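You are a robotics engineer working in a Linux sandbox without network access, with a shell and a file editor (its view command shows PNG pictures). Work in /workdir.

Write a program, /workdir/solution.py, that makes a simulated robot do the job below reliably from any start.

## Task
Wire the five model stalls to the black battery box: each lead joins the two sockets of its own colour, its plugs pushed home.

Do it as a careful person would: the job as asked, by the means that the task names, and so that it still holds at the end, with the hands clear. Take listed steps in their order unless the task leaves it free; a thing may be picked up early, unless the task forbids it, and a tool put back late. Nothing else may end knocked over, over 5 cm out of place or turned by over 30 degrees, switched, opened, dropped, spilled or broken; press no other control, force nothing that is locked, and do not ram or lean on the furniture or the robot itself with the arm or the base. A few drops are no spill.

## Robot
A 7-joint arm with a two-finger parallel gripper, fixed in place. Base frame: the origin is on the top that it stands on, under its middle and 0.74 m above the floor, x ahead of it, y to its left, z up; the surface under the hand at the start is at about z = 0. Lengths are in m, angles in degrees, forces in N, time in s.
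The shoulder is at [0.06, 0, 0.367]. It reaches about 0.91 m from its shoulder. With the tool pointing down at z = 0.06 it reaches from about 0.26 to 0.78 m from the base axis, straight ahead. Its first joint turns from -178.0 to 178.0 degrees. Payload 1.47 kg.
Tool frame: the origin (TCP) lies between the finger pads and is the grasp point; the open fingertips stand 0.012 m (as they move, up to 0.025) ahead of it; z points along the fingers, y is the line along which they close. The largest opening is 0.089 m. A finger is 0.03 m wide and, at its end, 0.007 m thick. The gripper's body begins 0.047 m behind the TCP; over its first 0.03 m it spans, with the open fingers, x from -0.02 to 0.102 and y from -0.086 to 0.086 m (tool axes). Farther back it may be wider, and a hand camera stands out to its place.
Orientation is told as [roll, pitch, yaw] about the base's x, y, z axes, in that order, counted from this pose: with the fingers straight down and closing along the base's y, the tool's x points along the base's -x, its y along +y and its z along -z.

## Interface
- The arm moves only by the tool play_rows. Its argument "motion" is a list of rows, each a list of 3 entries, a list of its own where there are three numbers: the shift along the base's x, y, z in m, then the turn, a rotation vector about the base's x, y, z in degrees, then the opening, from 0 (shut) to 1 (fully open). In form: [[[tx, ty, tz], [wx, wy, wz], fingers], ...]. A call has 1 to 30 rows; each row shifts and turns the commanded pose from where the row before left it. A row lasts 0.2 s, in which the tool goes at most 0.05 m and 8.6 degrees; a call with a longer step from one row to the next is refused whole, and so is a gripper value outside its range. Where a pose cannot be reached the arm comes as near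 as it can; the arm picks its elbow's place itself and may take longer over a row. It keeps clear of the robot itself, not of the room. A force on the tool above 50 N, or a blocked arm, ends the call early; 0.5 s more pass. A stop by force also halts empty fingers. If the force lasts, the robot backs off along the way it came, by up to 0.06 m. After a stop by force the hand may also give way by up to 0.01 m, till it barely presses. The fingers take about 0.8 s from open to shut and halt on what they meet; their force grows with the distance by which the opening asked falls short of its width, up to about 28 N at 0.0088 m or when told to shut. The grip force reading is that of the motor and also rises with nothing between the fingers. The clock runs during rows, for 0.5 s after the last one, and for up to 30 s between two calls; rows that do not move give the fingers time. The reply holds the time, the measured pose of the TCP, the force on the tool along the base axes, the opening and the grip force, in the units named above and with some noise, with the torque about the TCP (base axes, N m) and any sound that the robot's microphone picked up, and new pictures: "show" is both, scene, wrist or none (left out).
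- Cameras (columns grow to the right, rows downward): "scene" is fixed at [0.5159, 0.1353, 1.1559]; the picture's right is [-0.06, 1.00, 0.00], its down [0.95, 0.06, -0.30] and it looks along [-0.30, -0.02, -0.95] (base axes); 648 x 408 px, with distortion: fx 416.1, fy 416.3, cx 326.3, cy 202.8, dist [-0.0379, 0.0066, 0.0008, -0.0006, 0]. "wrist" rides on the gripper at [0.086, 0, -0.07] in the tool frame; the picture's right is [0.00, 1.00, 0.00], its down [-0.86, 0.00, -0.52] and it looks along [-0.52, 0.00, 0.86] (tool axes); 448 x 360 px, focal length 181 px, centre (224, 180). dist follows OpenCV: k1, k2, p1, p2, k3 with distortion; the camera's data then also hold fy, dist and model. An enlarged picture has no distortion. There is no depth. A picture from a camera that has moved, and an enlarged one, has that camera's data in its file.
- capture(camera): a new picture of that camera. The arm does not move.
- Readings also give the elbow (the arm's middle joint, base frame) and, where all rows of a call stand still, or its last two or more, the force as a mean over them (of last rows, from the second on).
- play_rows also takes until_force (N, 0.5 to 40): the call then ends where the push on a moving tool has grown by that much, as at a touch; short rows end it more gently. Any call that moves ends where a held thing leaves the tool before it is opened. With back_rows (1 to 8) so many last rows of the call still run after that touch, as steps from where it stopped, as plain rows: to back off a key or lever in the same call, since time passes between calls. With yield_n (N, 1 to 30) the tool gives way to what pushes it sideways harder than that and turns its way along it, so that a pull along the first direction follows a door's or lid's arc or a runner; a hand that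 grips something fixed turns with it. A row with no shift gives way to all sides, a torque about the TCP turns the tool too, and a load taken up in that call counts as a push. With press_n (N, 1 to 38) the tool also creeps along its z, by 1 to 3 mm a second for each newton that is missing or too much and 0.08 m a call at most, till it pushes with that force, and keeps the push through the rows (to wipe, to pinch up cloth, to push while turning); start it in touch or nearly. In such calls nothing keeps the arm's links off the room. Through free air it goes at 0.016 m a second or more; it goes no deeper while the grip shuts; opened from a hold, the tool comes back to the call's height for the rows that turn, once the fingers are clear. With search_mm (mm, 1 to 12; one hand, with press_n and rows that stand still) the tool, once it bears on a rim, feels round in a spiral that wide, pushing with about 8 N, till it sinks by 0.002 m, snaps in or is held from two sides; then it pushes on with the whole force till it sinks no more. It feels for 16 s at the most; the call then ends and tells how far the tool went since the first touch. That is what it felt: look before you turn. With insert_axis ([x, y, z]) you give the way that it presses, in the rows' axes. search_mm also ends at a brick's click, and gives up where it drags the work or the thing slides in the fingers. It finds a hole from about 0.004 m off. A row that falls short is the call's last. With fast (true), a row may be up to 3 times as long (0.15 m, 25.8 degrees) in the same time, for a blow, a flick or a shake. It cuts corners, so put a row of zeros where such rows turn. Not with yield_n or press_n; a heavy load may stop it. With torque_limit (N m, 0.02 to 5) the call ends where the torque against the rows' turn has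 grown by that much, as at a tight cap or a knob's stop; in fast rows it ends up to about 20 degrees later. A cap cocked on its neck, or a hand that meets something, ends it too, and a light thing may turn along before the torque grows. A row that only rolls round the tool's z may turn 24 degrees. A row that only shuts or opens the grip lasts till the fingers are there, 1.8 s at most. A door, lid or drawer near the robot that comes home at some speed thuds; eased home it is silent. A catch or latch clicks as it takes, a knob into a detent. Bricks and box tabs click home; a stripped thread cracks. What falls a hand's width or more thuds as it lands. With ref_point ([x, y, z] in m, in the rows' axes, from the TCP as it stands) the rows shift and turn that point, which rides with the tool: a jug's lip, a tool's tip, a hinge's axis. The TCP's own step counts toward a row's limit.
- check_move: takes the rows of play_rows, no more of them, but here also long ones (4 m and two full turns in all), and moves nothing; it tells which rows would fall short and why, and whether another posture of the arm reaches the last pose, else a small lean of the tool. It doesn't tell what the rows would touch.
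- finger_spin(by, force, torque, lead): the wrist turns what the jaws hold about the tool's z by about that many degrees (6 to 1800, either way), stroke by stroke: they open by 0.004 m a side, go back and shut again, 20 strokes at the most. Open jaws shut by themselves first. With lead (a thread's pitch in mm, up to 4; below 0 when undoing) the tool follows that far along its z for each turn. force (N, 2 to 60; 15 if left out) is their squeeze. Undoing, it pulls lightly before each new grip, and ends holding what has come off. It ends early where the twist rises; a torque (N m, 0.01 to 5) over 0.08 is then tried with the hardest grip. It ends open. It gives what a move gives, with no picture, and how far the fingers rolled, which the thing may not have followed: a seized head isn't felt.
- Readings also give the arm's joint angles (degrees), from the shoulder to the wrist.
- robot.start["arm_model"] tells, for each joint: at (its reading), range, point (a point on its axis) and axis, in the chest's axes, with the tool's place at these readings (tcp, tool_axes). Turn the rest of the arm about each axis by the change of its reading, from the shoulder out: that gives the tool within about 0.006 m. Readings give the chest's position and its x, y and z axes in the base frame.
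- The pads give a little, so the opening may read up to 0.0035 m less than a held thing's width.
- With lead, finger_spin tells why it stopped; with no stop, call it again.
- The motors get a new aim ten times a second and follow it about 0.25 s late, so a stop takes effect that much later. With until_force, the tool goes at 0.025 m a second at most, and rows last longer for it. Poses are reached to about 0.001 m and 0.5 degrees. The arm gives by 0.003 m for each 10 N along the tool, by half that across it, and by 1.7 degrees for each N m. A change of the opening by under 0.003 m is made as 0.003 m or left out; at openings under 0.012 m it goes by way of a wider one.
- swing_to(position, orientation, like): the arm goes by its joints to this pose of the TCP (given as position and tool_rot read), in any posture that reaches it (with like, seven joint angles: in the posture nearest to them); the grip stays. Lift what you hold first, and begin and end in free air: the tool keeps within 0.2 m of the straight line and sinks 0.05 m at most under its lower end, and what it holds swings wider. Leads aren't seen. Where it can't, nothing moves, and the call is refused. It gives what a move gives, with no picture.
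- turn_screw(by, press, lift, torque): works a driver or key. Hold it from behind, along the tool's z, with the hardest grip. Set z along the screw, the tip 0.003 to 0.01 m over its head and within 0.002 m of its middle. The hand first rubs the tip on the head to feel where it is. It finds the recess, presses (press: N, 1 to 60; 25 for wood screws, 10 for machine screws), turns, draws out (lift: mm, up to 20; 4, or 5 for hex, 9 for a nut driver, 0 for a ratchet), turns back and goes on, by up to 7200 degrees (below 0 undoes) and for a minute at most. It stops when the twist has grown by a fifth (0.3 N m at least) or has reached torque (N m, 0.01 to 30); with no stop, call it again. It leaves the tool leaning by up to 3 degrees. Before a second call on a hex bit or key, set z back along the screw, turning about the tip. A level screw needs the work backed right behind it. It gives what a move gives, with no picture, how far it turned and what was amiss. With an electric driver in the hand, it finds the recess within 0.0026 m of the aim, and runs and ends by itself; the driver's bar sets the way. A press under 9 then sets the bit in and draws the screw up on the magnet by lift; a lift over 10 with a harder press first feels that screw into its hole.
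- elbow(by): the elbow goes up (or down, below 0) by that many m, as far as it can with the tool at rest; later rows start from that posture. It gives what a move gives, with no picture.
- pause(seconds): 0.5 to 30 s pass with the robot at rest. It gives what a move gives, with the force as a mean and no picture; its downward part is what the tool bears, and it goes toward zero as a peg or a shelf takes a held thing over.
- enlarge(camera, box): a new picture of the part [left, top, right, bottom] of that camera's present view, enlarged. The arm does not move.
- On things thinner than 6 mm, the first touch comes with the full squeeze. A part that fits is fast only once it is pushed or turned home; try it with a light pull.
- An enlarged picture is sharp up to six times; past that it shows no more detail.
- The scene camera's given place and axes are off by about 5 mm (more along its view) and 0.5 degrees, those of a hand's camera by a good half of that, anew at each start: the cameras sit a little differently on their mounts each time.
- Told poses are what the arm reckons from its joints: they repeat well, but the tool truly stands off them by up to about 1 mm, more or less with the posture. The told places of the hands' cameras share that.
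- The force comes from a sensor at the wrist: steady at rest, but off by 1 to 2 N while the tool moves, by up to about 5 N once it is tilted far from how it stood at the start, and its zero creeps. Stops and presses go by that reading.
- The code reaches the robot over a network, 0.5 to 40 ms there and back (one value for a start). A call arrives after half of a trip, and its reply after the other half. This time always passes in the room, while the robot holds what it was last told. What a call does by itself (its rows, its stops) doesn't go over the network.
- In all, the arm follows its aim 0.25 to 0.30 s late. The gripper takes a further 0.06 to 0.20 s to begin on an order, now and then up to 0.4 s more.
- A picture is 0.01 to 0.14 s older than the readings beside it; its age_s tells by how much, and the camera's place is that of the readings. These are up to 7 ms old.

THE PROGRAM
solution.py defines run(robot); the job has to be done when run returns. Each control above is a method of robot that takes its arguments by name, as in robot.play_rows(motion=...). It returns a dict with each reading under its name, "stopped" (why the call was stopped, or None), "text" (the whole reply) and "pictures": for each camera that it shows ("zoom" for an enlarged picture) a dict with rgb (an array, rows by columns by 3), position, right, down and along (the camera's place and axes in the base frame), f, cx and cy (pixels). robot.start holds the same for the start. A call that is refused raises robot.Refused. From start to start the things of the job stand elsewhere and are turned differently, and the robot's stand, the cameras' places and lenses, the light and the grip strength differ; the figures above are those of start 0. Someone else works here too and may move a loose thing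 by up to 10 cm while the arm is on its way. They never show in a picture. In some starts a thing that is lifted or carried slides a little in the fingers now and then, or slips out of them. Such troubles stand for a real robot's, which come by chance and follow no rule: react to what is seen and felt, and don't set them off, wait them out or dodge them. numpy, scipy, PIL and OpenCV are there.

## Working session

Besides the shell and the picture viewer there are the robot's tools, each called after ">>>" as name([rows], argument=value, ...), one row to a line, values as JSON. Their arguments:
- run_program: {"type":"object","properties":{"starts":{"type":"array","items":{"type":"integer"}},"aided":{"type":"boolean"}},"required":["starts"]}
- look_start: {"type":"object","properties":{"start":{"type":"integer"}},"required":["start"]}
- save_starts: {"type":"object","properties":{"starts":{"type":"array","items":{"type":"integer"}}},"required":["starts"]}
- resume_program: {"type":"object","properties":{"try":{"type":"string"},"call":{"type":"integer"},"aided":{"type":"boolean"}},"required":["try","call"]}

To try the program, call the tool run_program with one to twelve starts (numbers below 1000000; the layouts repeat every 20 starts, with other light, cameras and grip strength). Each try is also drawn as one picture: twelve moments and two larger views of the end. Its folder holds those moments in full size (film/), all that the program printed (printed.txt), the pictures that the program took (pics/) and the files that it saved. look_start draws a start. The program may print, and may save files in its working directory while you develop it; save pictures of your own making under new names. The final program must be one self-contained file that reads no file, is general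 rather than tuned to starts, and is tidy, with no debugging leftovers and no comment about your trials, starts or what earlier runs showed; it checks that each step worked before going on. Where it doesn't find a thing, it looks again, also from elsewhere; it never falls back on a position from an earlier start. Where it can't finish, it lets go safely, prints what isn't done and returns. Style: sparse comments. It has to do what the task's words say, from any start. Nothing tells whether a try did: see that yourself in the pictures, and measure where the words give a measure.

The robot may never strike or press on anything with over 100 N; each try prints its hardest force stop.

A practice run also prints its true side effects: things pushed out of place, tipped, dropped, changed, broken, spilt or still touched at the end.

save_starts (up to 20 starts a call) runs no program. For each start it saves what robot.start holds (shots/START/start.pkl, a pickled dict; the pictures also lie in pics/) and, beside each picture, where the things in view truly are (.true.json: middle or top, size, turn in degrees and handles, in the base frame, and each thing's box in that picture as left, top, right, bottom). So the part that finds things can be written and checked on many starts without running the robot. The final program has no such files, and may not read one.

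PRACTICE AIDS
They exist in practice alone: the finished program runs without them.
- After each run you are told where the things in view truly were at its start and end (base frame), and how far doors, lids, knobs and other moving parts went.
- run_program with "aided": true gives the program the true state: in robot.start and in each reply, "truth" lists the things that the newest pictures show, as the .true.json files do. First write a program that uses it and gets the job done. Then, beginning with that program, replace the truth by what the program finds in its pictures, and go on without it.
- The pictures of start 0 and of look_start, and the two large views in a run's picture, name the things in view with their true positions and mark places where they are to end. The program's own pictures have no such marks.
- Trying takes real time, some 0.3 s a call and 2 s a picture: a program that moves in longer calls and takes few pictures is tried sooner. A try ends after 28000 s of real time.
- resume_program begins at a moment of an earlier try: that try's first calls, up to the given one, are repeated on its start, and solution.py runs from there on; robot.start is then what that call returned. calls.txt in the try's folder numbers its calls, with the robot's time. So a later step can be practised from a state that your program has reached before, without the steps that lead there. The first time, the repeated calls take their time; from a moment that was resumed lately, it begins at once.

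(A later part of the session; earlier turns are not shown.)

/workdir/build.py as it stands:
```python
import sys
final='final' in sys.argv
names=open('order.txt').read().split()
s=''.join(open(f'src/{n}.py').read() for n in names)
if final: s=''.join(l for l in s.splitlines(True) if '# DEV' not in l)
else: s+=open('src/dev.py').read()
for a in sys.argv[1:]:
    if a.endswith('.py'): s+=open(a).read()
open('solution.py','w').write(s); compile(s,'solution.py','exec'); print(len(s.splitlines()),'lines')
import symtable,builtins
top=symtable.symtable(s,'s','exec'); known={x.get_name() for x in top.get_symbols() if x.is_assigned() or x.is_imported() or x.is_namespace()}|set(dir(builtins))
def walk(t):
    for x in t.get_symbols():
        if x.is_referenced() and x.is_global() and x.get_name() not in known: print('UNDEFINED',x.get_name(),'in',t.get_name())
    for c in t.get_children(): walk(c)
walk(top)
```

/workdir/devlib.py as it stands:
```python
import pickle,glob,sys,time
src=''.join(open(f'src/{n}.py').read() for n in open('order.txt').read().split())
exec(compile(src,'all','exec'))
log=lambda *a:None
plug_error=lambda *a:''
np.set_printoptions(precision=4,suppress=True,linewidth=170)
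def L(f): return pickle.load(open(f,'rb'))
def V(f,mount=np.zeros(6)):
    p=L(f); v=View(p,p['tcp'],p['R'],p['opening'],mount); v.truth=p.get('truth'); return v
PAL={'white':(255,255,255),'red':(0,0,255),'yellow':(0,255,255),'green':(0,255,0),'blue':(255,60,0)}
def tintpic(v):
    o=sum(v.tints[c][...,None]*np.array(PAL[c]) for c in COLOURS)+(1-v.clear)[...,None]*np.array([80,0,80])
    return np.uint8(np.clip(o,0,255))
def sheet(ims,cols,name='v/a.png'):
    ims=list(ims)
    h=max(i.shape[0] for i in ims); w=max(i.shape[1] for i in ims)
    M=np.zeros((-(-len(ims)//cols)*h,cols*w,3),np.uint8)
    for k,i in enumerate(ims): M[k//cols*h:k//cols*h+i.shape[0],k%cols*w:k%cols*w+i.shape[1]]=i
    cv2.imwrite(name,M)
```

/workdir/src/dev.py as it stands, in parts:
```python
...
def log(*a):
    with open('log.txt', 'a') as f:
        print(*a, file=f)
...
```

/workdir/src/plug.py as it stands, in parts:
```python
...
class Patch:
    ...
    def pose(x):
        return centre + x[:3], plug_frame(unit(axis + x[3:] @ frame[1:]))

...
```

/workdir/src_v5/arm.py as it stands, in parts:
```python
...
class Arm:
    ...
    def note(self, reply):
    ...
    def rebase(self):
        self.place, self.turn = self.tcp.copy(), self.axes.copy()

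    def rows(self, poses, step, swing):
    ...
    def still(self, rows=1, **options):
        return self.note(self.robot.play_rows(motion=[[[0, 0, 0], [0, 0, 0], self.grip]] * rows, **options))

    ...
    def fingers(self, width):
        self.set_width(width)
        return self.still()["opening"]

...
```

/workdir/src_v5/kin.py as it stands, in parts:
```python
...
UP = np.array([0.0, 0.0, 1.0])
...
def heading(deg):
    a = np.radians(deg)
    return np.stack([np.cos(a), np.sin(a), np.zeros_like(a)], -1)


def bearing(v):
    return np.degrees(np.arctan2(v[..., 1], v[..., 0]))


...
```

```bash
cd /workdir; python3 - <<'E'
import re
for s in (1,4,7,11,13,15):
  for b in open(f'runs/024_start{s}/log.txt').read().split('=====')[1:]:
    l=b.splitlines()
    if 'PIVOT' not in b: continue
    t=[k for k,x in enumerate(l) if x.startswith('touch')][0]; p=[k for k,x in enumerate(l) if x.startswith('PIVOT')][0]
    k=[k for k in range(p,len(l)) if l[k].startswith('track')][0]
    P=[x for x in l[t:k] if 'play_' in x]
    g=lambda x:float(re.search(r' g ([\d.]+)',x).group(1)); tm=lambda x:float(re.search(r' (\d+\.\d) \[',x).group(1)); op=lambda x:re.search(r'\] (0\.\d+) \[',x).group(1)
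    print(s,l[0].split()[0],'g',g(P[0]),g(P[-2]),g(P[-1]),'dt %.1f'%(tm(P[-1])-tm(P[-2])),op(P[-2]),op(P[-1]),'stops',sum('stopped' in x for x in P))
E
cat > exp11.py <<'E'

TOUCH = {180.3: (0.2646, 0.1601, 0.0866), 191.2: (0.2604, 0.1526, 0.0858), 169.9: (0.2710, -0.0366, 0.0864), 366.1: (0.2774, -0.1212, 0.0867)}
class A2(Arm):
    def __init__(self, robot):
        self.robot = robot; self.grip, self.heard = 0.0, ""; self.note(robot.start); self.rebase()
def run(robot):
    arm = A2(robot); touch = np.array(min(TOUCH.values(), key=lambda t: np.linalg.norm(t - arm.tcp))); side = bearing(touch - [0.06, 0, 0])
    R = np.array([heading(side), heading(side + 90), UP]); turn0 = arm.axes.copy()
    f = lambda a, n=1: '(' + ','.join(f'{x:.{n}f}' for x in a) + ')'
    arm.still(3); f0, m0 = np.array(arm.state['ft_force']), np.array(arm.state['moment'])
    def show(tag):
        F = R @ (np.array(arm.state['ft_force']) - f0)
        log(tag, 'cmd', f(R @ (arm.place - touch) * 1000), 'at', f(R @ (arm.tcp - touch) * 1000), 'F', f(F), 'M', f(R @ (np.array(arm.state['moment']) - m0) * 1000, 0),
            'rot', f(R @ Rotation.from_matrix(arm.axes @ turn0.T).as_rotvec(degrees=True)), arm.state['finger_force'], arm.heard, arm.state['stopped'] or '')
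        return F
    def go(x, y, z, tag='', step=0.003):
        p = touch + np.array([x, y, z]) / 1000 @ R
        arm.note(robot.play_rows(motion=arm.rows([(p, arm.turn)], step, 7.0))); arm.place = p
        return show(tag)
    for w in (0.005, 0.0):
        arm.fingers(w); show(f'grip{w}')
    log('--- flat'); go(0, 4.5, 2)
    for z in np.arange(0.5, -8, -1.0):
        if go(0, 4.5, z)[2] > 7: break
    go(0, 4.5, 2); go(0, 0, 2)
    log('--- servo'); c = np.array([0.0, 0.0, 1.0]); F = np.zeros(3)
    for _ in range(14):
        at = R @ (arm.tcp - touch) * 1000
        c += [-0.3 * (F[2] > 1.5) - 0.8 * at[0] * (F[2] > 3), -0.8 * at[1] * (F[2] > 3), -1.5]
        F = go(*c)
        if F[2] > 27 or at[2] < -13 or ('snap' in arm.heard and F[2] > 16): break
E
python3 build.py exp11.py
```

```text
1 yellow g 17.5 15.4 27.6 dt 1.3 0.012 0.012 stops 0
1 white g 17.5 15.5 28.0 dt 1.0 0.012 0.012 stops 0
1 red g 17.2 17.2 17.4 dt 0.8 0.012 0.012 stops 0
1 green g 16.7 17.3 17.0 dt 0.7 0.012 0.012 stops 0
1 blue g 17.4 17.3 17.0 dt 0.8 0.012 0.012 stops 0
4 yellow g 16.6 16.9 17.3 dt 0.7 0.012 0.012 stops 0
4 white g 17.1 16.9 17.5 dt 0.7 0.012 0.012 stops 0
4 red g 16.6 16.9 16.5 dt 0.7 0.012 0.012 stops 0
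4 green g 17.5 17.4 17.2 dt 0.7 0.012 0.012 stops 0
7 white g 16.7 16.9 17.4 dt 0.7 0.012 0.012 stops 0
7 yellow g 15.8 15.9 27.8 dt 1.3 0.012 0.012 stops 0
7 red g 17.2 16.8 16.8 dt 0.8 0.012 0.012 stops 0
7 blue g 17.2 17.2 17.3 dt 0.7 0.012 0.012 stops 0
11 yellow g 17.5 17.0 17.4 dt 0.8 0.0121 0.0121 stops 0
11 white g 16.0 15.3 27.6 dt 1.4 0.0121 0.0121 stops 0
11 red g 16.0 16.7 28.3 dt 1.3 0.0121 0.0121 stops 0
11 green g 17.2 17.1 17.0 dt 0.8 0.0121 0.0121 stops 0
11 blue g 14.7 15.2 28.2 dt 1.1 0.0121 0.0121 stops 2
13 yellow g 15.6 15.8 27.9 dt 1.3 0.0119 0.0119 stops 0
13 green g 18.0 15.0 27.9 dt 1.0 0.0119 0.0119 stops 0
13 red g 17.7 17.1 16.9 dt 0.8 0.0119 0.0119 stops 0
15 yellow g 16.8 17.3 16.8 dt 0.7 0.012 0.012 stops 0
15 white g 17.6 15.7 27.6 dt 1.0 0.012 0.012 stops 0
15 white g 16.8 16.0 27.8 dt 0.7 0.012 0.012 stops 0
15 red g 17.3 17.0 17.6 dt 0.8 0.012 0.012 stops 0
15 green g 17.0 15.2 28.1 dt 1.0 0.012 0.012 stops 0
1647 lines
```

>>> resume_program(try="024_start1", call=125)

```text
start 1: the program ran to its end; ended at 194 s after 21 calls; force stops 0; side effects: yellow lead b is still touched; picture: runs/027_start1/film.png
truly, at the start (base frame, m): red lead middle [0.331, 0.415, 0.016]; red plug middle [0.209, 0.436, 0.02], turned -90.0 degrees; red plug middle [0.209, 0.394, 0.02], turned -90.0 degrees; yellow lead middle [0.318, -0.143, 0.016]; yellow plug middle [0.2, -0.108, 0.02], turned -97.0 degrees; yellow plug middle [0.196, -0.15, 0.02], turned -97.0 degrees; green lead middle [0.309, -0.226, 0.016]; green plug middle [0.191, -0.191, 0.02], turned -97.0 degrees; green plug middle [0.186, -0.233, 0.02], turned -97.0 degrees; blue lead middle [0.331, 0.495, 0.016]; blue plug middle [0.209, 0.516, 0.02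], turned -90.0 degrees; blue plug middle [0.209, 0.474, 0.02], turned -90.0 degrees; white lead middle [0.331, 0.335, 0.016]; white plug middle [0.209, 0.356, 0.02], turned -90.0 degrees; white plug middle [0.209, 0.314, 0.02], turned -90.0 degrees; model stall street middle [0.262, 0.104, 0.04], turned -88.0 degrees
truly, at the end (base frame, m): red lead middle [0.331, 0.415, 0.016]; red plug middle [0.209, 0.436, 0.02], turned -90.0 degrees; red plug middle [0.209, 0.394, 0.02], turned -90.0 degrees; yellow lead middle [0.232, 0.087, 0.063]; yellow plug middle [0.194, 0.049, 0.056], turned 122.0 degrees; yellow plug middle [0.269, 0.168, 0.042], turned 152.0 degrees; green lead middle [0.309, -0.226, 0.016]; blue lead middle [0.331, 0.495, 0.016]; blue plug middle [0.209, 0.516, 0.02], turned -90.0 degrees; blue plug middle [0.209, 0.474, 0.02], turned -90.0 degrees; white lead middle [0.331, 0.335, 0.016]; white plug middle [0.209, 0.356, 0.02], turned -90.0 degrees; white plug middle [0.209, 0.314, 0.02], turned -90.0 degrees; model stall street middle [0.262, 0.104, 0.04], turned -88.0 degrees; wide lead board middle [0.305, 0.415, 0.007], turned -90.0 degrees; narrow lead board middle [0.288, -0.182, 0.007], turned -97.0 degrees
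```

>>> resume_program(try="024_start11", call=138)

```text
start 11: the program ran to its end; ended at 204 s after 20 calls; force stops 0; side effects: yellow lead a is still touched; yellow lead is still touched; picture: runs/028_start11/film.png
truly, at the start (base frame, m): red lead middle [0.281, 0.415, 0.016]; red plug middle [0.159, 0.436, 0.02], turned -90.0 degrees; red plug middle [0.159, 0.394, 0.02], turned -90.0 degrees; yellow lead middle [0.3, -0.144, 0.016]; yellow plug middle [0.18, -0.116, 0.02], turned -93.0 degrees; yellow plug middle [0.178, -0.158, 0.02], turned -93.0 degrees; green lead middle [0.295, -0.228, 0.016]; green plug middle [0.175, -0.2, 0.02], turned -93.0 degrees; green plug middle [0.173, -0.242, 0.02], turned -93.0 degrees; blue lead middle [0.281, 0.495, 0.016]; blue plug middle [0.159, 0.516, 0.02], turned -90.0 degrees; blue plug middle [0.159, 0.474, 0.02], turned -90.0 degrees; white lead middle [0.281, 0.335, 0.016]; white plug middle [0.159, 0.356, 0.02], turned -90.0 degrees; white plug middle [0.159, 0.314, 0.02], turned -90.0 degrees; model stall street middle [0.25, 0.094, 0.04], turned -93.0 degrees
truly, at the end (base frame, m): red lead middle [0.281, 0.415, 0.016]; red plug middle [0.159, 0.436, 0.02], turned -90.0 degrees; red plug middle [0.159, 0.394, 0.02], turned -90.0 degrees; yellow lead middle [0.238, 0.04, 0.056]; yellow plug middle [0.263, 0.157, 0.042], turned 147.0 degrees; yellow plug middle [0.177, 0.046, 0.056], turned 138.0 degrees; green lead middle [0.295, -0.228, 0.016]; blue lead middle [0.281, 0.495, 0.016]; blue plug middle [0.159, 0.516, 0.02], turned -90.0 degrees; blue plug middle [0.159, 0.474, 0.02], turned -90.0 degrees; white lead middle [0.281, 0.335, 0.016]; white plug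 middle [0.159, 0.356, 0.02], turned -90.0 degrees; white plug middle [0.159, 0.314, 0.02], turned -90.0 degrees; model stall street middle [0.25, 0.094, 0.04], turned -93.0 degrees; wide lead board middle [0.255, 0.415, 0.007], turned -90.0 degrees; narrow lead board middle [0.272, -0.185, 0.007], turned -93.0 degrees
```

```bash
cd /workdir; cut -c1-200 runs/027_start1/log.txt runs/028_start11/log.txt
```

```text
grip0.005 cmd (-0.1,-0.3,3.0) at (-0.0,-0.2,2.7) F (-0.1,-0.0,0.1) M (8,-6,0) rot (0.0,0.0,0.0) 28.0  
grip0.0 cmd (-0.1,-0.3,3.0) at (-0.1,-0.2,2.7) F (-0.1,-0.0,0.1) M (8,-6,-10) rot (0.0,0.0,0.0) 27.8  
--- flat
 cmd (-0.0,4.5,2.0) at (0.1,4.5,1.4) F (-0.3,-0.0,0.0) M (10,-20,0) rot (0.0,0.0,0.0) 27.5  
 cmd (-0.0,4.5,0.5) at (0.3,4.6,0.0) F (-0.3,-0.1,0.0) M (19,-40,0) rot (0.0,0.0,0.0) 27.9  
 cmd (-0.0,4.5,-0.5) at (0.5,4.7,-0.3) F (-0.8,-0.2,2.7) M (36,-3,-10) rot (0.0,0.0,0.0) 28.0  
 cmd (-0.0,4.5,-1.5) at (0.6,4.6,-0.3) F (-2.2,-0.4,7.0) M (23,46,0) rot (-0.0,0.1,0.0) 27.9  
 cmd (-0.0,4.5,-2.5) at (0.7,4.6,-0.3) F (-3.1,-0.6,10.2) M (38,97,0) rot (-0.0,0.1,0.1) 28.0  
 cmd (-0.0,4.5,2.0) at (0.1,4.7,1.6) F (-0.3,-0.2,-0.1) M (32,-25,-10) rot (0.0,0.0,0.0) 27.6  
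 cmd (0.0,0.0,2.0) at (0.1,0.3,1.5) F (-0.1,-0.1,0.0) M (14,2,-10) rot (0.0,0.0,0.0) 28.1  
--- servo
 cmd (0.0,0.0,-0.5) at (0.4,0.2,-0.5) F (-0.2,-0.6,0.8) M (-11,-30,0) rot (-0.1,-0.0,0.0) 28.4  
 cmd (0.0,0.0,-2.0) at (0.5,0.3,-1.3) F (-0.8,-0.7,3.6) M (22,-4,-10) rot (-0.1,-0.0,0.0) 28.3  
 cmd (-0.7,-0.3,-3.5) at (0.2,-0.1,-2.0) F (-0.7,1.1,5.8) M (107,-58,10) rot (0.1,-0.2,0.1) 27.8  
 cmd (-1.1,-0.2,-5.0) at (0.3,0.2,-2.9) F (-0.1,-0.7,7.4) M (37,-67,-10) rot (-0.0,-0.2,0.0) 27.8  
 cmd (-1.7,-0.3,-6.5) at (0.1,0.2,-3.4) F (-0.1,-0.1,10.0) M (70,-105,-10) rot (0.1,-0.4,0.1) 27.8  
 cmd (-2.1,-0.4,-8.0) at (0.1,0.2,-4.4) F (-0.6,-0.1,11.5) M (84,-104,-10) rot (0.1,-0.4,0.1) 28.0  
 cmd (-2.5,-0.6,-9.5) at (0.1,0.2,-4.9) F (-1.3,-0.1,14.8) M (82,-90,0) rot (0.1,-0.4,0.1) 27.9  
 cmd (-2.9,-0.7,-11.0) at (0.2,-0.1,-5.5) F (-1.2,0.7,17.5) M (140,-97,10) rot (0.1,-0.5,0.1) 27.2  
 cmd (-3.3,-0.6,-12.5) at (0.1,-0.1,-5.9) F (-1.3,-0.7,19.7) M (58,-121,0) rot (0.0,-0.5,0.0) 27.8  
 cmd (-3.6,-0.6,-14.0) at (0.0,0.0,-10.0) F (1.0,-1.2,12.7) M (28,-175,-10) rot (-0.0,-0.7,-0.0) 28.1 snap 
 cmd (-3.9,-0.6,-15.5) at (0.0,0.0,-10.0) F (-0.4,-1.2,17.3) M (73,-134,-10) rot (0.1,-0.6,-0.1) 27.9 snap 
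grip0.005 cmd (-0.1,-0.0,3.2) at (-0.3,-0.0,3.2) F (0.0,0.0,-0.2) M (0,0,0) rot (-0.0,0.1,-0.0) 16.6  
grip0.0 cmd (-0.1,-0.0,3.2) at (-0.3,-0.1,3.2) F (0.0,0.0,-0.1) M (-2,14,0) rot (-0.0,0.1,-0.0) 16.8  
--- flat
 cmd (0.0,4.5,2.0) at (0.2,4.7,1.9) F (-0.1,0.1,-0.2) M (2,-14,10) rot (-0.0,0.1,-0.0) 17.3  
 cmd (0.0,4.5,0.5) at (-0.6,4.3,0.5) F (-0.8,-0.4,3.7) M (-2,14,-10) rot (-0.0,0.1,-0.1) 17.1  
 cmd (0.0,4.5,-0.5) at (-0.6,4.2,0.5) F (-1.8,-0.4,7.0) M (22,46,0) rot (-0.1,0.2,0.0) 16.8  
 cmd (0.0,4.5,-1.5) at (-0.6,4.2,0.5) F (-2.5,-0.3,10.3) M (17,88,0) rot (-0.1,0.2,0.0) 16.8  
 cmd (0.0,4.5,2.0) at (-0.4,4.2,1.6) F (-0.1,0.1,-0.2) M (2,-14,0) rot (-0.0,0.1,-0.0) 17.3  
 cmd (0.0,0.0,2.0) at (0.0,0.5,1.5) F (-0.1,0.1,-0.3) M (0,0,0) rot (-0.0,0.1,-0.0) 16.9  
--- servo
 cmd (0.0,0.0,-0.5) at (-0.3,0.1,-0.1) F (-0.0,0.3,2.6) M (42,6,-10) rot (0.1,0.0,-0.0) 17.2  
 cmd (-0.3,-0.0,-2.0) at (-0.0,0.1,-1.0) F (-0.6,0.2,4.4) M (18,24,0) rot (-0.0,0.1,-0.0) 16.7  
 cmd (-0.6,-0.1,-3.5) at (-0.1,-0.1,-1.9) F (-0.5,1.1,6.8) M (112,15,0) rot (0.1,0.0,0.1) 16.8  
 cmd (-0.8,-0.0,-5.0) at (-0.1,-0.1,-2.2) F (-1.1,1.6,8.7) M (104,21,20) rot (0.2,0.1,0.0) 17.4  
 cmd (-1.1,0.0,-6.5) at (-0.3,-0.1,-3.5) F (-1.3,-0.2,11.5) M (18,24,0) rot (0.0,0.0,0.0) 17.1  
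 cmd (-1.1,0.1,-8.0) at (-0.2,-0.4,-4.0) F (-2.4,0.6,14.2) M (67,88,0) rot (0.1,0.0,0.1) 17.0  
 cmd (-1.3,0.4,-9.5) at (0.0,0.0,-4.7) F (-2.3,-0.5,16.9) M (3,86,0) rot (0.0,0.0,0.0) 17.1  
 cmd (-1.6,0.4,-11.0) at (1.1,0.3,-8.1) F (0.6,-0.2,9.3) M (38,-66,-10) rot (-0.0,-0.2,0.0) 16.9 snap 
 cmd (-2.8,0.2,-12.5) at (0.8,0.5,-8.9) F (1.8,0.2,9.5) M (49,-100,-10) rot (0.1,-0.5,0.0) 16.9 snap 
 cmd (-3.7,-0.2,-14.0) at (0.8,0.5,-9.1) F (1.9,2.0,12.6) M (59,-70,-10) rot (0.1,-0.5,0.1) 17.2 snap 
 cmd (-4.6,-0.7,-15.5) at (0.6,0.7,-9.1) F (1.5,1.3,18.9) M (45,-72,0) rot (0.1,-0.7,0.1) 17.2 snap 
```

```bash
cd /workdir
cp -r src src_v6; cat > t26.py <<'E'
import sys,re,glob,numpy as np
num=lambda s:[float(x) for x in re.findall(r'-?\d+\.?\d*(?:e-?\d+)?',s)]
rows={}
for r in sorted(glob.glob('runs/02[234]_*')):
    T=open(r+'/log.txt').read(); pose=num(re.search(r'calibrate \d+ \[(.*?)\]',T).group(1))[6:9]; seen=set(); last=None
    for b in T.split('=====')[1:]:
        l=b.splitlines(); c=l[0].split()[0]; n=len(num(l[0].split(']')[0]))
        if n==1 and last==(c,2) and c not in seen:
            seen.add(c); p=[x for x in l if x.startswith('plugs') and 'array' in x]
            if p:
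                x=num(p[0]); d=np.array(x[:2])-pose[:2]; a=pose[2]; loc=(d[0]*np.cos(a)+d[1]*np.sin(a),-d[0]*np.sin(a)+d[1]*np.cos(a))
                rows.setdefault(c,[]).append(f'({loc[0]:.2f},{loc[1]:.2f},{x[2]*1000:.0f}|{x[3]:.0f})')
        last=(c,n)
for c,v in rows.items(): print(c,*v)
E
python3 t26.py; ls shots | wc -l; ls sim; sed -n 1,80p sim/cs.py
```

```text
white (0.02,0.22,20|40) (0.03,0.24,21|34) (0.06,0.30,21|23) (0.03,0.25,21|45) (0.05,0.30,21|43) (0.03,0.21,21|71) (0.04,0.23,18|41) (0.04,0.23,21|42) (0.04,0.30,22|45) (0.03,0.25,21|44) (0.04,0.28,20|41) (0.05,0.23,20|38) (0.04,0.23,22|42)
yellow (0.04,-0.26,22|-33) (0.05,-0.26,19|-23) (0.02,-0.24,22|-50) (0.04,-0.23,20|-43) (0.04,-0.23,20|-40) (0.07,-0.32,22|-41) (0.03,-0.28,22|-47) (0.03,-0.23,21|-41) (0.03,-0.23,22|-40) (0.06,-0.26,20|-35) (0.06,-0.27,21|-46) (0.07,-0.32,22|-41) (-0.06,-0.22,20|-72) (0.04,-0.27,23|-47)
red (0.03,0.23,19|45) (0.02,0.24,20|36) (0.00,0.23,17|54) (0.01,0.24,21|57) (0.03,0.25,22|51) (0.09,0.26,17|54) (0.02,0.22,18|57) (0.04,0.24,22|44) (0.03,0.22,20|30) (0.02,0.22,20|27) (0.05,0.22,18|55) (0.05,0.21,18|63) (0.02,0.22,19|44) (0.05,0.22,20|40)
green (0.04,0.30,18|48) (-0.00,0.33,20|82) (-0.04,0.24,19|62) (0.06,0.35,20|48) (0.08,0.35,20|40) (0.14,0.28,21|32) (0.05,0.25,20|32) (0.02,0.26,23|79) (0.08,0.38,22|43) (0.00,0.26,20|30) (0.03,0.26,20|68) (0.06,0.25,18|55) (0.03,0.24,22|36)
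blue (0.04,-0.31,17|-45) (0.06,-0.30,20|-42) (0.05,-0.37,10|-44) (0.07,-0.28,21|-38) (0.02,-0.23,21|6) (0.11,-0.38,9|-48) (0.06,-0.23,18|-120) (0.01,-0.29,19|46) (0.02,-0.22,20|10) (0.02,-0.38,10|-50) (0.03,-0.37,13|-37) (0.05,-0.37,9|-46) (0.05,-0.30,20|-45)
20
c1.py
c2.py
cs.py
e1.py
e2.py
e3.out
e3.py
e4.py
e5.py
e6.py
e7.py
states.pkl
"""My own rough model of the leads, for planning only."""
import numpy as np, mujoco, cv2, sys, os
os.chdir('/workdir'); exec(open('devlib.py').read())
COL={'white':(150,150,150),'red':(0,0,255),'yellow':(0,190,220),'green':(0,160,0),'blue':(255,60,0)}
SOCK={'white': (3, 5), 'red': (2, 9), 'yellow': (1, 8), 'green': (4, 7), 'blue': (0, 6)}
def quat(R): return Rotation.from_matrix(R).as_quat()[[3,0,1,2]]
def f(v): return ' '.join(f'{x:.6g}' for x in np.ravel(v))
def u_nodes(n,leg=0.17,r=0.021):
    s=np.linspace(0,2*leg+np.pi*r,n+1); out=[]
    for t in s:
        if t<leg: out.append([t,-r,0])
        elif t<leg+np.pi*r: a=(t-leg)/r; out.append([leg+r*np.sin(a),-r*np.cos(a),0])
        else: out.append([leg-(t-leg-np.pi*r),r,0])
    return np.array(out)
class Sim:
    def __init__(s,pose,leads,boards,EI=1.5e-5,rho=0.012,mp=0.005,n=24,damp=0.03,fl=0.0,mu=0.6,dt=0.002,hand=True):
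        s.pose=np.array(pose); s.names=list(leads); s.n=n; s.boards=boards
        x=[f'<mujoco><option timestep="{dt}" integrator="implicitfast" cone="elliptic" jacobian="sparse"/><size memory="50M"/><default><geom friction="{mu} .005 .0001" solref=".006 1" contype="1" conaffinity="0"/></default><worldbody><geom type="plane" size="2 2 .1"/>']
        for (bx,by,yaw,w) in boards: x.append(f'<geom type="box" pos="{bx} {by} .007" euler="0 0 {yaw}" size=".125 {w/2} .007"/>')
        x.append('<geom type="box" pos="-.03 .0375 .05" size=".163 .1775 .05"/><geom type="cylinder" pos=".06 0 .2" size=".065 .2"/>')
        x.append(f'<body name="model" pos="{pose[0]} {pose[1]} 0" euler="0 0 {np.degrees(pose[2])}"><geom type="box" pos="0 0 .008" size=".105 .165 .008"/><geom type="box" pos="-.07 0 .029" size=".025 .135 .013"/>')
        for k in SLOTS:
            x.append(f'<geom type="box" pos=".01 {.064*k} .022" size=".016 .016 .006"/><geom type="box" pos=".074 {.064*k} .042" size=".022 .026 .026"/><geom type="box" pos=".072 {.064*k} .074" euler="0 -12 0" size=".029 .029 .002"/>')
        x.append('</body>')
        hg='contype="1" conaffinity="0"' if hand else 'contype="0" conaffinity="0"'
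        x.append('<body name="hand" mocap="true" pos=".4 0 .8">')
        for sg in (-1,1):
            x.append(f'<geom {hg} type="box" pos="0 {sg*.0112} .002" size=".015 .0035 .022"/><geom {hg} type="box" pos="0 {sg*.022} -.026" size=".012 .011 .012"/><geom {hg} type="box" pos="0 {sg*.04} -.052" size=".012 .026 .012"/>')
        x.append(f'<geom {hg} type="box" pos="0 0 -.062" size=".023 .052 .015"/><geom {hg} type="box" pos="0 0 -.111" size=".038 .052 .034"/><geom {hg} type="box" pos="-.045 0 -.104" size=".012 .025 .02"/><geom {hg} type="box" pos=".0925 0 -.087" euler="0 -31 0" size=".0135 .0125 .014"/><geom {hg} type="capsule" fromto=".09 0 -.095 .037 0 -.125" size=".005"/><geom {hg} type="cylinder" pos="0 0 -.2" size=".05 .055"/></body>')
        eq=[];ex=[]
        for c,(cx,cy,yaw) in leads.items():   # cx,cy: midway between the plug centres; yaw: direction of the U
            P=u_nodes(n); l=np.linalg.norm(np.diff(P,axis=0),axis=1); k=EI/l.mean(); C='contype="1" conaffinity="1"'
            R=Rotation.from_euler('z',yaw,degrees=True).as_matrix()
            def plug(name): return f'<geom name="{name}" {C} type="box" size=".013 .006 .006" mass="{mp*.8}"/><geom name="{name}p" {C} type="capsule" fromto="-.013 0 0 -.0205 0 0" size=".0025" mass="{mp*.15}"/><geom {C} type="capsule" fromto=".013 0 0 .021 0 0" size=".003" mass="{mp*.05}"/>'
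            p0=np.array([cx,cy,.02])+R@[0,-.021,0]
            x.append(f'<body name="{c}0" pos="{f(p0)}" euler="0 0 {yaw}"><freejoint/>{plug(c+"g0")}')
            J=f'<joint type="ball" stiffness="{k}" damping="{k*damp}" armature="2e-7" frictionloss="{fl}"/>'
            for i in range(n):
                pos=[.023,0,0] if i==0 else P[i]-P[i-1]
                x.append(f'<body name="{c}s{i}" pos="{f(pos)}">{J}<geom {C} type="capsule" fromto="0 0 0 {f(P[i+1]-P[i])}" size=".0018" mass="{rho*l[i]}"/>')
            x.append(f'<body name="{c}1" pos="{f(P[n]-P[n-1]-[.023,0,0])}"><joint type="ball" pos=".023 0 0" stiffness="{k}" damping="{k*damp}" armature="2e-7" frictionloss="{fl}"/>{plug(c+"g1")}</body>'+'</body>'*(n+1))
            for e in (0,1):
                x.append(f'<body name="{c}m{e}" mocap="true"/>'); eq.append(f'<weld name="{c}w{e}" body1="{c}m{e}" body2="{c}{e}" relpose="0 0 0 1 0 0 0" active="false" solref=".005 1" solimp=".999 .9999 .001" torquescale="1"/>')
        x.append('</worldbody><equality>'+''.join(eq)+'</equality></mujoco>')
        s.m=mujoco.MjModel.from_xml_string(''.join(x)); s.d=mujoco.MjData(s.m); s.held=None; s.hand=(np.array([.4,0,.8]),TOOL_DOWN); s.set_hand(*s.hand); s.fmax=0; s.wait(.3)
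    def mid(s,name): return s.m.body(name).mocapid[0]
    def set_hand(s,p,R):
        s.hand=(p,R); i=s.mid('hand'); s.d.mocap_pos[i]=p; s.d.mocap_quat[i]=quat(R)
        if s.held:
            c,e,rp,rR=s.held; i=s.mid(f'{c}m{e}'); s.d.mocap_pos[i]=p+R@rp; s.d.mocap_quat[i]=quat(R@rR)
    def plug(s,c,e): b=s.d.body(f'{c}{e}'); return b.xpos.copy(),-b.xmat.reshape(3,3)[:,0].copy()
    def nodes(s,c): return np.array([s.d.body(f'{c}s{i}').xpos for i in range(s.n)]+[s.plug(c,1)[0]-.023*s.plug(c,1)[1]])
    def wait(s,t):
        for _ in range(int(t/s.m.opt.timestep)): mujoco.mj_step(s.m,s.d)
    def grab(s,c,e):
        b=s.d.body(f'{c}{e}'); p,R=s.hand; M=R.T@b.xmat.reshape(3,3)
        ax=unit(M[:,0]*[1,0,1]); y=max([sg*M[:,j] for j in (1,2) for sg in (1,-1)],key=lambda v:v[1])
        fix=Rotation.align_vectors([ax,[0,1,0]],[M[:,0],y])[0].as_matrix()
        s.held=(c,e,R.T@(b.xpos-p)*[1,0,1],fix@M); s.set_hand(p,R); s.d.eq_active[s.m.equality(f'{c}w{e}').id]=1
    def pivot(s,hold):
        c,e,rp,rR=s.held; now=np.degrees(np.arctan2(-rR[0,0],-rR[2,0]))
        for u in np.linspace(0,1,200):
            s.held=(c,e,rp+(hold.centre-rp)*u,Rotation.from_euler('y',(hold.angle-now)*u,degrees=True).as_matrix()@rR); s.set_hand(*s.hand); s.wait(.006)
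    def enter(s): c,e=s.held[:2]; s.m.geom_conaffinity[s.m.geom(f'{c}g{e}p').id]=0
    def release(s,seat=True):
        c,e=s.held[:2]; s.held=None
        if not seat: s.d.eq_active[s.m.equality(f'{c}w{e}').id]=0
    def jump(s,p,R): s.set_hand(np.array(p,float),R); s.wait(.004)
    def move(s,poses,v=.17,w=35,watch=None):
        for p,R in poses:
            p0,R0=s.hand; tw=Rotation.from_matrix(R@R0.T).as_rotvec()
            T=max(np.linalg.norm(p-p0)/v,np.degrees(np.linalg.norm(tw))/w,.02); n=int(T/s.m.opt.timestep/2)
            Rs=Rotation.from_rotvec(np.outer(np.arange(1,n+1)/n,tw)).as_matrix()@R0
            for k in range(n):
                s.set_hand(p0+(p-p0)*(k+1)/n,Rs[k]); mujoco.mj_step(s.m,s.d,2)
                if k%20==0:
                    F=s.d.efc_force[:s.d.ne].reshape(-1,6)[:,:3]
                    if len(F): s.fmax=max(s.fmax,np.linalg.norm(F,axis=1).max())
    def draw(s,label='',px=700):
        im=np.full((int(.72*px),int(.9*px),3),255,np.uint8)
```

```bash
cd /workdir; ls shots/0 shots/0/pics; python3 - <<'E'
import cv2,numpy as np,glob
ims=[]
for s in range(20):
    im=cv2.imread(glob.glob(f'shots/{s}/pics/*scene.png')[0])[90:380,40:610]; im=cv2.resize(im,None,fx=.8,fy=.8,interpolation=cv2.INTER_AREA); cv2.putText(im,str(s),(4,20),0,.7,(0,255,255),2); ims.append(im)
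cv2.imwrite('v/a.png',np.vstack([np.hstack(ims[k:k+4]) for k in range(0,20,4)]))
E
```

```text
shots/0:
pics
start.pkl

shots/0/pics:
000_scene.json
000_scene.png
000_scene.true.json
000_wrist.json
000_wrist.png
000_wrist.true.json
```

View /workdir/v/a.png

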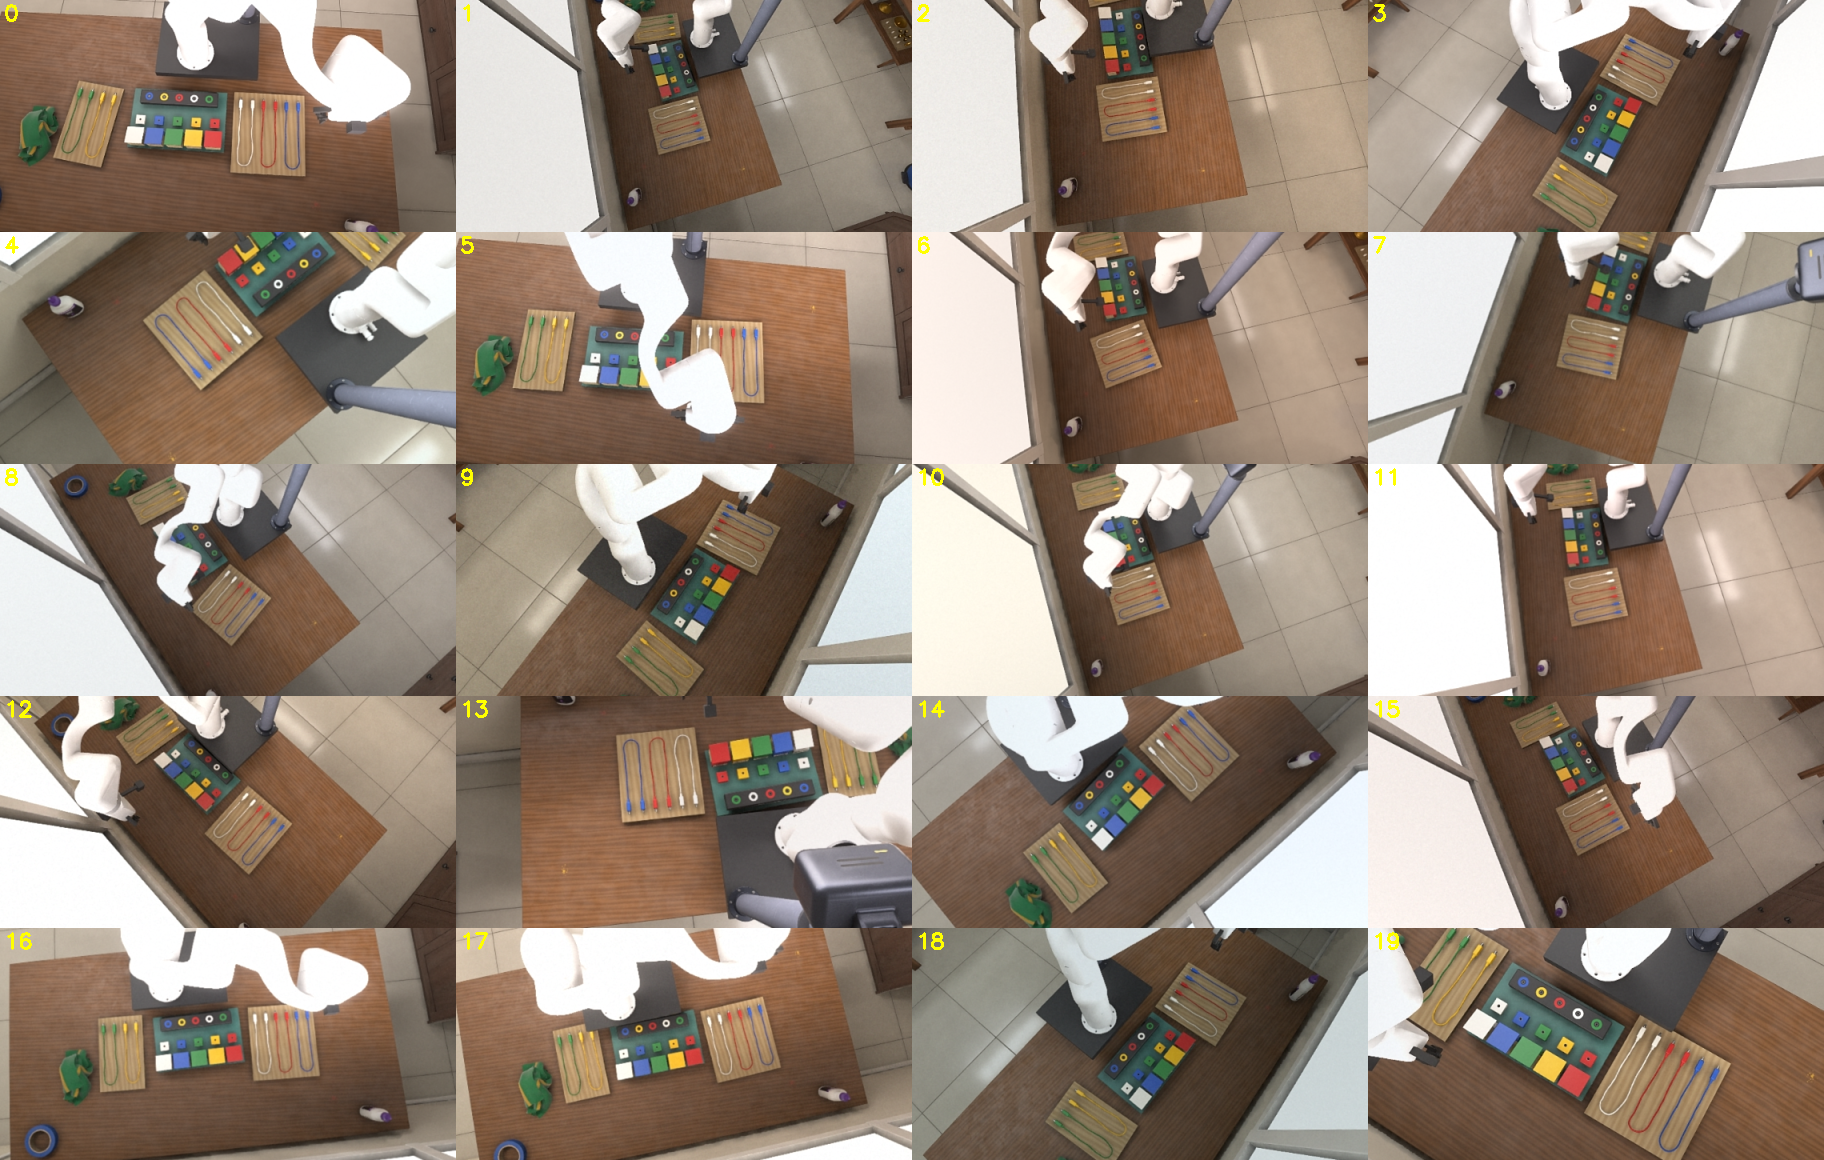

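```bash
cd /workdir; sed -n 80,120p sim/cs.py; cat sim/e7.py | head -70; python3 lg.py 024_start4 8 | sed -n 1,22p | cut -c1-150
```

```text
        im=np.full((int(.72*px),int(.9*px),3),255,np.uint8)
        top=lambda p:np.int32(np.stack([(.45-(p[...,1]-s.pose[1]))*px,(.65-p[...,0])*px],-1))
        side=lambda p:np.int32(np.stack([(.45-(p[...,1]-s.pose[1]))*px,(.715-p[...,2])*px],-1))
        for g in range(s.m.ngeom):
            if s.m.geom_type[g]==6 and s.m.geom_bodyid[g]<=2:
                P=s.d.geom_xpos[g]+corners(*[(-a,a) for a in s.m.geom_size[g]])@s.d.geom_xmat[g].reshape(3,3).T
                if P[:,2].min()<.3: cv2.polylines(im,[cv2.convexHull(top(P))],True,(200,200,200) if s.m.geom_bodyid[g]<2 else (255,200,200))
                if s.m.geom_bodyid[g]==1: cv2.polylines(im,[cv2.convexHull(side(P))],True,(200,200,200))
        for c in s.names:
            for k in SOCK[c]: cv2.circle(im,tuple(top(placed(HOLES[k],s.pose)).tolist()),4,COL[c],1)
            N=s.nodes(c)
            for pr in (top,side):
                for a,b in zip(N,N[1:]): cv2.line(im,tuple(pr(a).tolist()),tuple(pr(b).tolist()),COL[c],1 if a[2]<.05 or pr is side else 2 if a[2]<.1 else 3,cv2.LINE_AA)
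                for e in (0,1):
                    p,a=s.plug(c,e); cv2.line(im,tuple(pr(p-.013*a).tolist()),tuple(pr(p+.013*a).tolist()),COL[c],6); cv2.line(im,tuple(pr(p-.023*a).tolist()),tuple(pr(p+.023*a).tolist()),(0,0,0),1)
        cv2.putText(im,label,(4,16),0,.5,(0,0,0),1); return im
def world(rng,names=COLOURS,**kw):
    pose=(rng.uniform(.23,.33),rng.uniform(-.05,.1),rng.uniform(-.05,.05))
    L=np.array([rng.uniform(.26,.32),pose[1]+rng.uniform(.3,.33),0]); yl=rng.uniform(-3,10)
    R=np.array([rng.uniform(.26,.32),pose[1]-rng.uniform(.27,.3),0]); yr=rng.uniform(-8,8)
    def at(B,y,off): p=B-.096*heading(y)+off*heading(y+90.); return (p[0],p[1],y)
    leads={'white':at(L,yl,-.08),'red':at(L,yl,0),'blue':at(L,yl,.08),'yellow':at(R,yr,.042),'green':at(R,yr,-.042)}
    kw={'EI':7e-5*np.exp(rng.uniform(-.3,.3)),'mp':.004,'mu':rng.uniform(.35,.6),'damp':.05,**kw}
    return Sim(pose,{c:leads[c] for c in names},[(*L[:2],yl,.25),(*R[:2],yr,.17)],**kw)
def path(pts):
    """pts: (plug centre, side, lean, hold) -> poses, finely interpolated"""
    out=[]
    for a,b in zip(pts,pts[1:]):
        for u in np.linspace(0,1,7)[1:]:
            T=tool_axes(a[1]+u*(b[1]-a[1]),a[2]+u*(b[2]-a[2])); out.append((a[0]+u*(b[0]-a[0])-T@b[3].centre,T))
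    return out
def pin_axis(a): return np.array([np.sin(np.radians(a)), 0, np.cos(np.radians(a))])
def patch_hold(a): return Hold(np.array([.012,0,.02])+.0105*pin_axis(a),a)
def fine(N): return np.vstack([np.linspace(a,b,8,endpoint=False) for a,b in zip(N,N[1:])])
def cover(s,k,names,r=.008):
    """height above the face of the lowest cord within r of the socket's axis"""
    h=placed(HOLES[k],s.pose); P=np.vstack([fine(s.nodes(c)) for c in names]+[np.zeros((0,3))]); P=P[(np.linalg.norm((P-h)[:,:2],axis=1)<r)&(P[:,2]>h[2])]
    return P[:,2].min()-h[2] if len(P) else 1.
def leave(s,seat=True):
    s.release(seat); s.move([(s.hand[0]-.07*s.hand[1][:,2],s.hand[1])]); s.move([(lifted(s.hand[0],.33),s.hand[1])]); s.jump([.4,0,.9],TOOL_DOWN); s.wait(.5)

exec(open('/workdir/sim/cs.py').read())
from multiprocessing import Pool
def one(a):
    c,e,V,seed=a; s=world(np.random.default_rng(seed),[c]); k=SOCK[c][0]; hole=placed(HOLES[k],s.pose); p,ax=s.plug(c,e); hold=hold_at(30.); st=hand_pose(hold,p,heading(bearing(ax)))
    s.jump(st[0],tool_axes(*st[1:])); s.grab(c,e); own=np.sign(p[1]-s.pose[1]); w=np.sign(HOLES[k,1]) or own
    s0=st[1]%360-(360 if own<0 else 0); H,low,xr,yr,sl,sf=V; land=placed(np.array([xr,w*yr,0]),s.pose)
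    s.move(path([(p,s0,60,hold),(p+.05*UP,s0,60,hold),(np.array([max(.3,p[0]),p[1],H]),own*100,0,hold),(land+H*UP,w*sl,-30,hold),(land+low*UP,w*sl,-30,hold),(hole+.15*UP,w*sf,-30,hold)])); s.enter()
    s.move(path([(hole+.15*UP,w*sf,-30,hold),(hole+.013*UP,w*sf,-30,hold)])); leave(s)
    b,ax=s.plug(c,1-e); N=unplaced(s.nodes(c),s.pose); rel=unplaced(b,s.pose)
    return [rel[0],w*rel[1],w*bearing(ax),np.degrees(np.arcsin(ax[2])),((N[:,0]>.1)&(np.abs(N[:,1])<.17)).any()],s.draw(f'{V}',480)
def study(V,show=None):
    R=Pool(2).map(one,[(c,e,V,sd) for c in COLOURS for e in (0,1) for sd in (1+e,3+e,5+e)]); X=np.array([r[0] for r in R]).reshape(5,6,-1)
    print(V,*[f"{c[0]}:({x[:,0].min():.2f},{x[:,0].max():.2f})({x[:,1].min():.2f},{x[:,1].max():.2f})[{x[:,2].min():.0f},{x[:,2].max():.0f}]{np.abs(x[:,3]).max():.0f}/{x[:,4].sum():.0f}".replace('0.','.') for c,x in zip(COLOURS,X)],flush=True)
    return [np.min([r[1] for r in R[6*i:6*i+6]],0) for i in range(5)]
ims=[]
for V in eval(sys.argv[1]): ims+=study(V)
sheet(ims,5)
 # 530 swing 788.6 [0.2289, 0.4321, 0.2702] [ 60 3 9 124 -1 54 84] 0.0203 [1.0, -0.2, -1.0] g 0.0 
 # 531 play_ 789.7 [0.2504, 0.5088, 0.2705] [ 67 17 3 105 -1 59 85] 0.0888 [1.0, -0.4, -1.1] g 0.0 
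 # 533 play_ 792.0 [0.209, 0.3545, 0.2704] [ 64 -12 3 140 1 53 81] 0.0888 [0.9, -0.2, -0.7] g 0.0 
plugs blue [(array([0.197, 0.462, 0.02 ]), -177, -1, 0.93, 'err[ 1.9 -0.1 -0.2]mm 1deg'), (array([0.199, 0.42 , 0.02 ]), -177, 0, 0.91, 'err[ 2. 0.1 -
PLAN [0.199 0.42 0.02 ] 30 [ 47. 59. 3. 90. 38. 82. -156.] 1.6
 # 535 swing 798.2 [0.2187, 0.4215, 0.2502] [ 43 33 7 97 37 97 -144] 0.0888 [1.2, 0.0, -0.6] g 0.0 
 # 536 play_ 799.9 [0.2184, 0.4217, 0.0999] [ 44 50 6 94 36 84 -152] 0.0243 [1.2, 0.3, -0.4] g 0.0 
 # 537 play_ 801.2 [0.2826, 0.3837, 0.1007] [ 40 53 2 88 32 91 -155] 0.0243 [1.4, -0.1, -1.0] g 0.1 
 # 539 play_ 803.1 [0.2791, 0.4633, 0.1004] [ 43 63 7 70 33 95 -146] 0.0243 [1.3, 0.1, -0.2] g 0.0 
 # 541 play_ 805.0 [0.2184, 0.4213, 0.1003] [ 45 50 6 94 36 85 -152] 0.0243 [1.3, -0.3, -0.9] g 0.0 
SIGHT [ 0. -0.1 -0.6] 0 slope -6 0.96 err[ 2. 0. -0.6]mm 6deg
 # 542 play_ 807.0 [0.2191, 0.4202, 0.0585] [ 45 56 6 92 35 82 -154] 0.0243 [1.3, 0.1, -0.4] g 0.0 
 # 543 play_ u3} 809.3 [0.2186, 0.4201, 0.0395] [ 46 59 5 90 36 81 -155] 0.0243 [1.0, 0.1, 0.0] g 0.1 STOP 8: ed; the commanded pos
 # 544 play_ 810.0 [0.2186, 0.42, 0.0408] [ 46 58 5 90 36 81 -155] 0.0243 [1.3, 0.0, -0.6] g 0.0 
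touch True [ 0.4 -0.9 0.9]
 # 545 play_ 811.1 [0.2186, 0.42, 0.0408] [ 46 58 5 90 36 81 -155] 0.012 [1.3, 0.2, -0.6] g 27.6 
 HELD (-8.3,0.2,29.1,30) near 0.48 0.50 true(-7.2,-0.0,29.1,30) tiperr 1.2 da -0 prior (-8.4,-0.0,27.0,30) near (-8.3,0.2,29.1,30) far (-8.2,0.5,28.8,
 # 548 play_ 818.0 [0.3671, 0.0924, 0.5852] [ 31 -14 -4 87 -13 117 -50] 0.012 [0.9, -0.2, -1.5] g 28.2 
 # 549 play_ 824.6 [0.2839, -0.0515, 0.2121] [ 16 -12 -22 149 -12 72 -8] 0.012 [1.2, -0.1, -1.3] g 28.1 
 # 550 play_ u3.5} 827.6 [0.2842, -0.0524, 0.1505] [ 16 -1 -22 152 -10 59 -9] 0.012 [1.2, 0.0, -0.9] g 27.3 
 # 551 play_ 828.4 [0.2844, -0.0524, 0.1505] [ 16 -1 -22 152 -10 59 -9] 0.012 [1.2, 0.0, -1.1] g 28.0 
track [0] 1 [ 0.1 -0.6 1.4] merr[ 0.6 -0.4] -0.2 at [0.332, 0.048]
```

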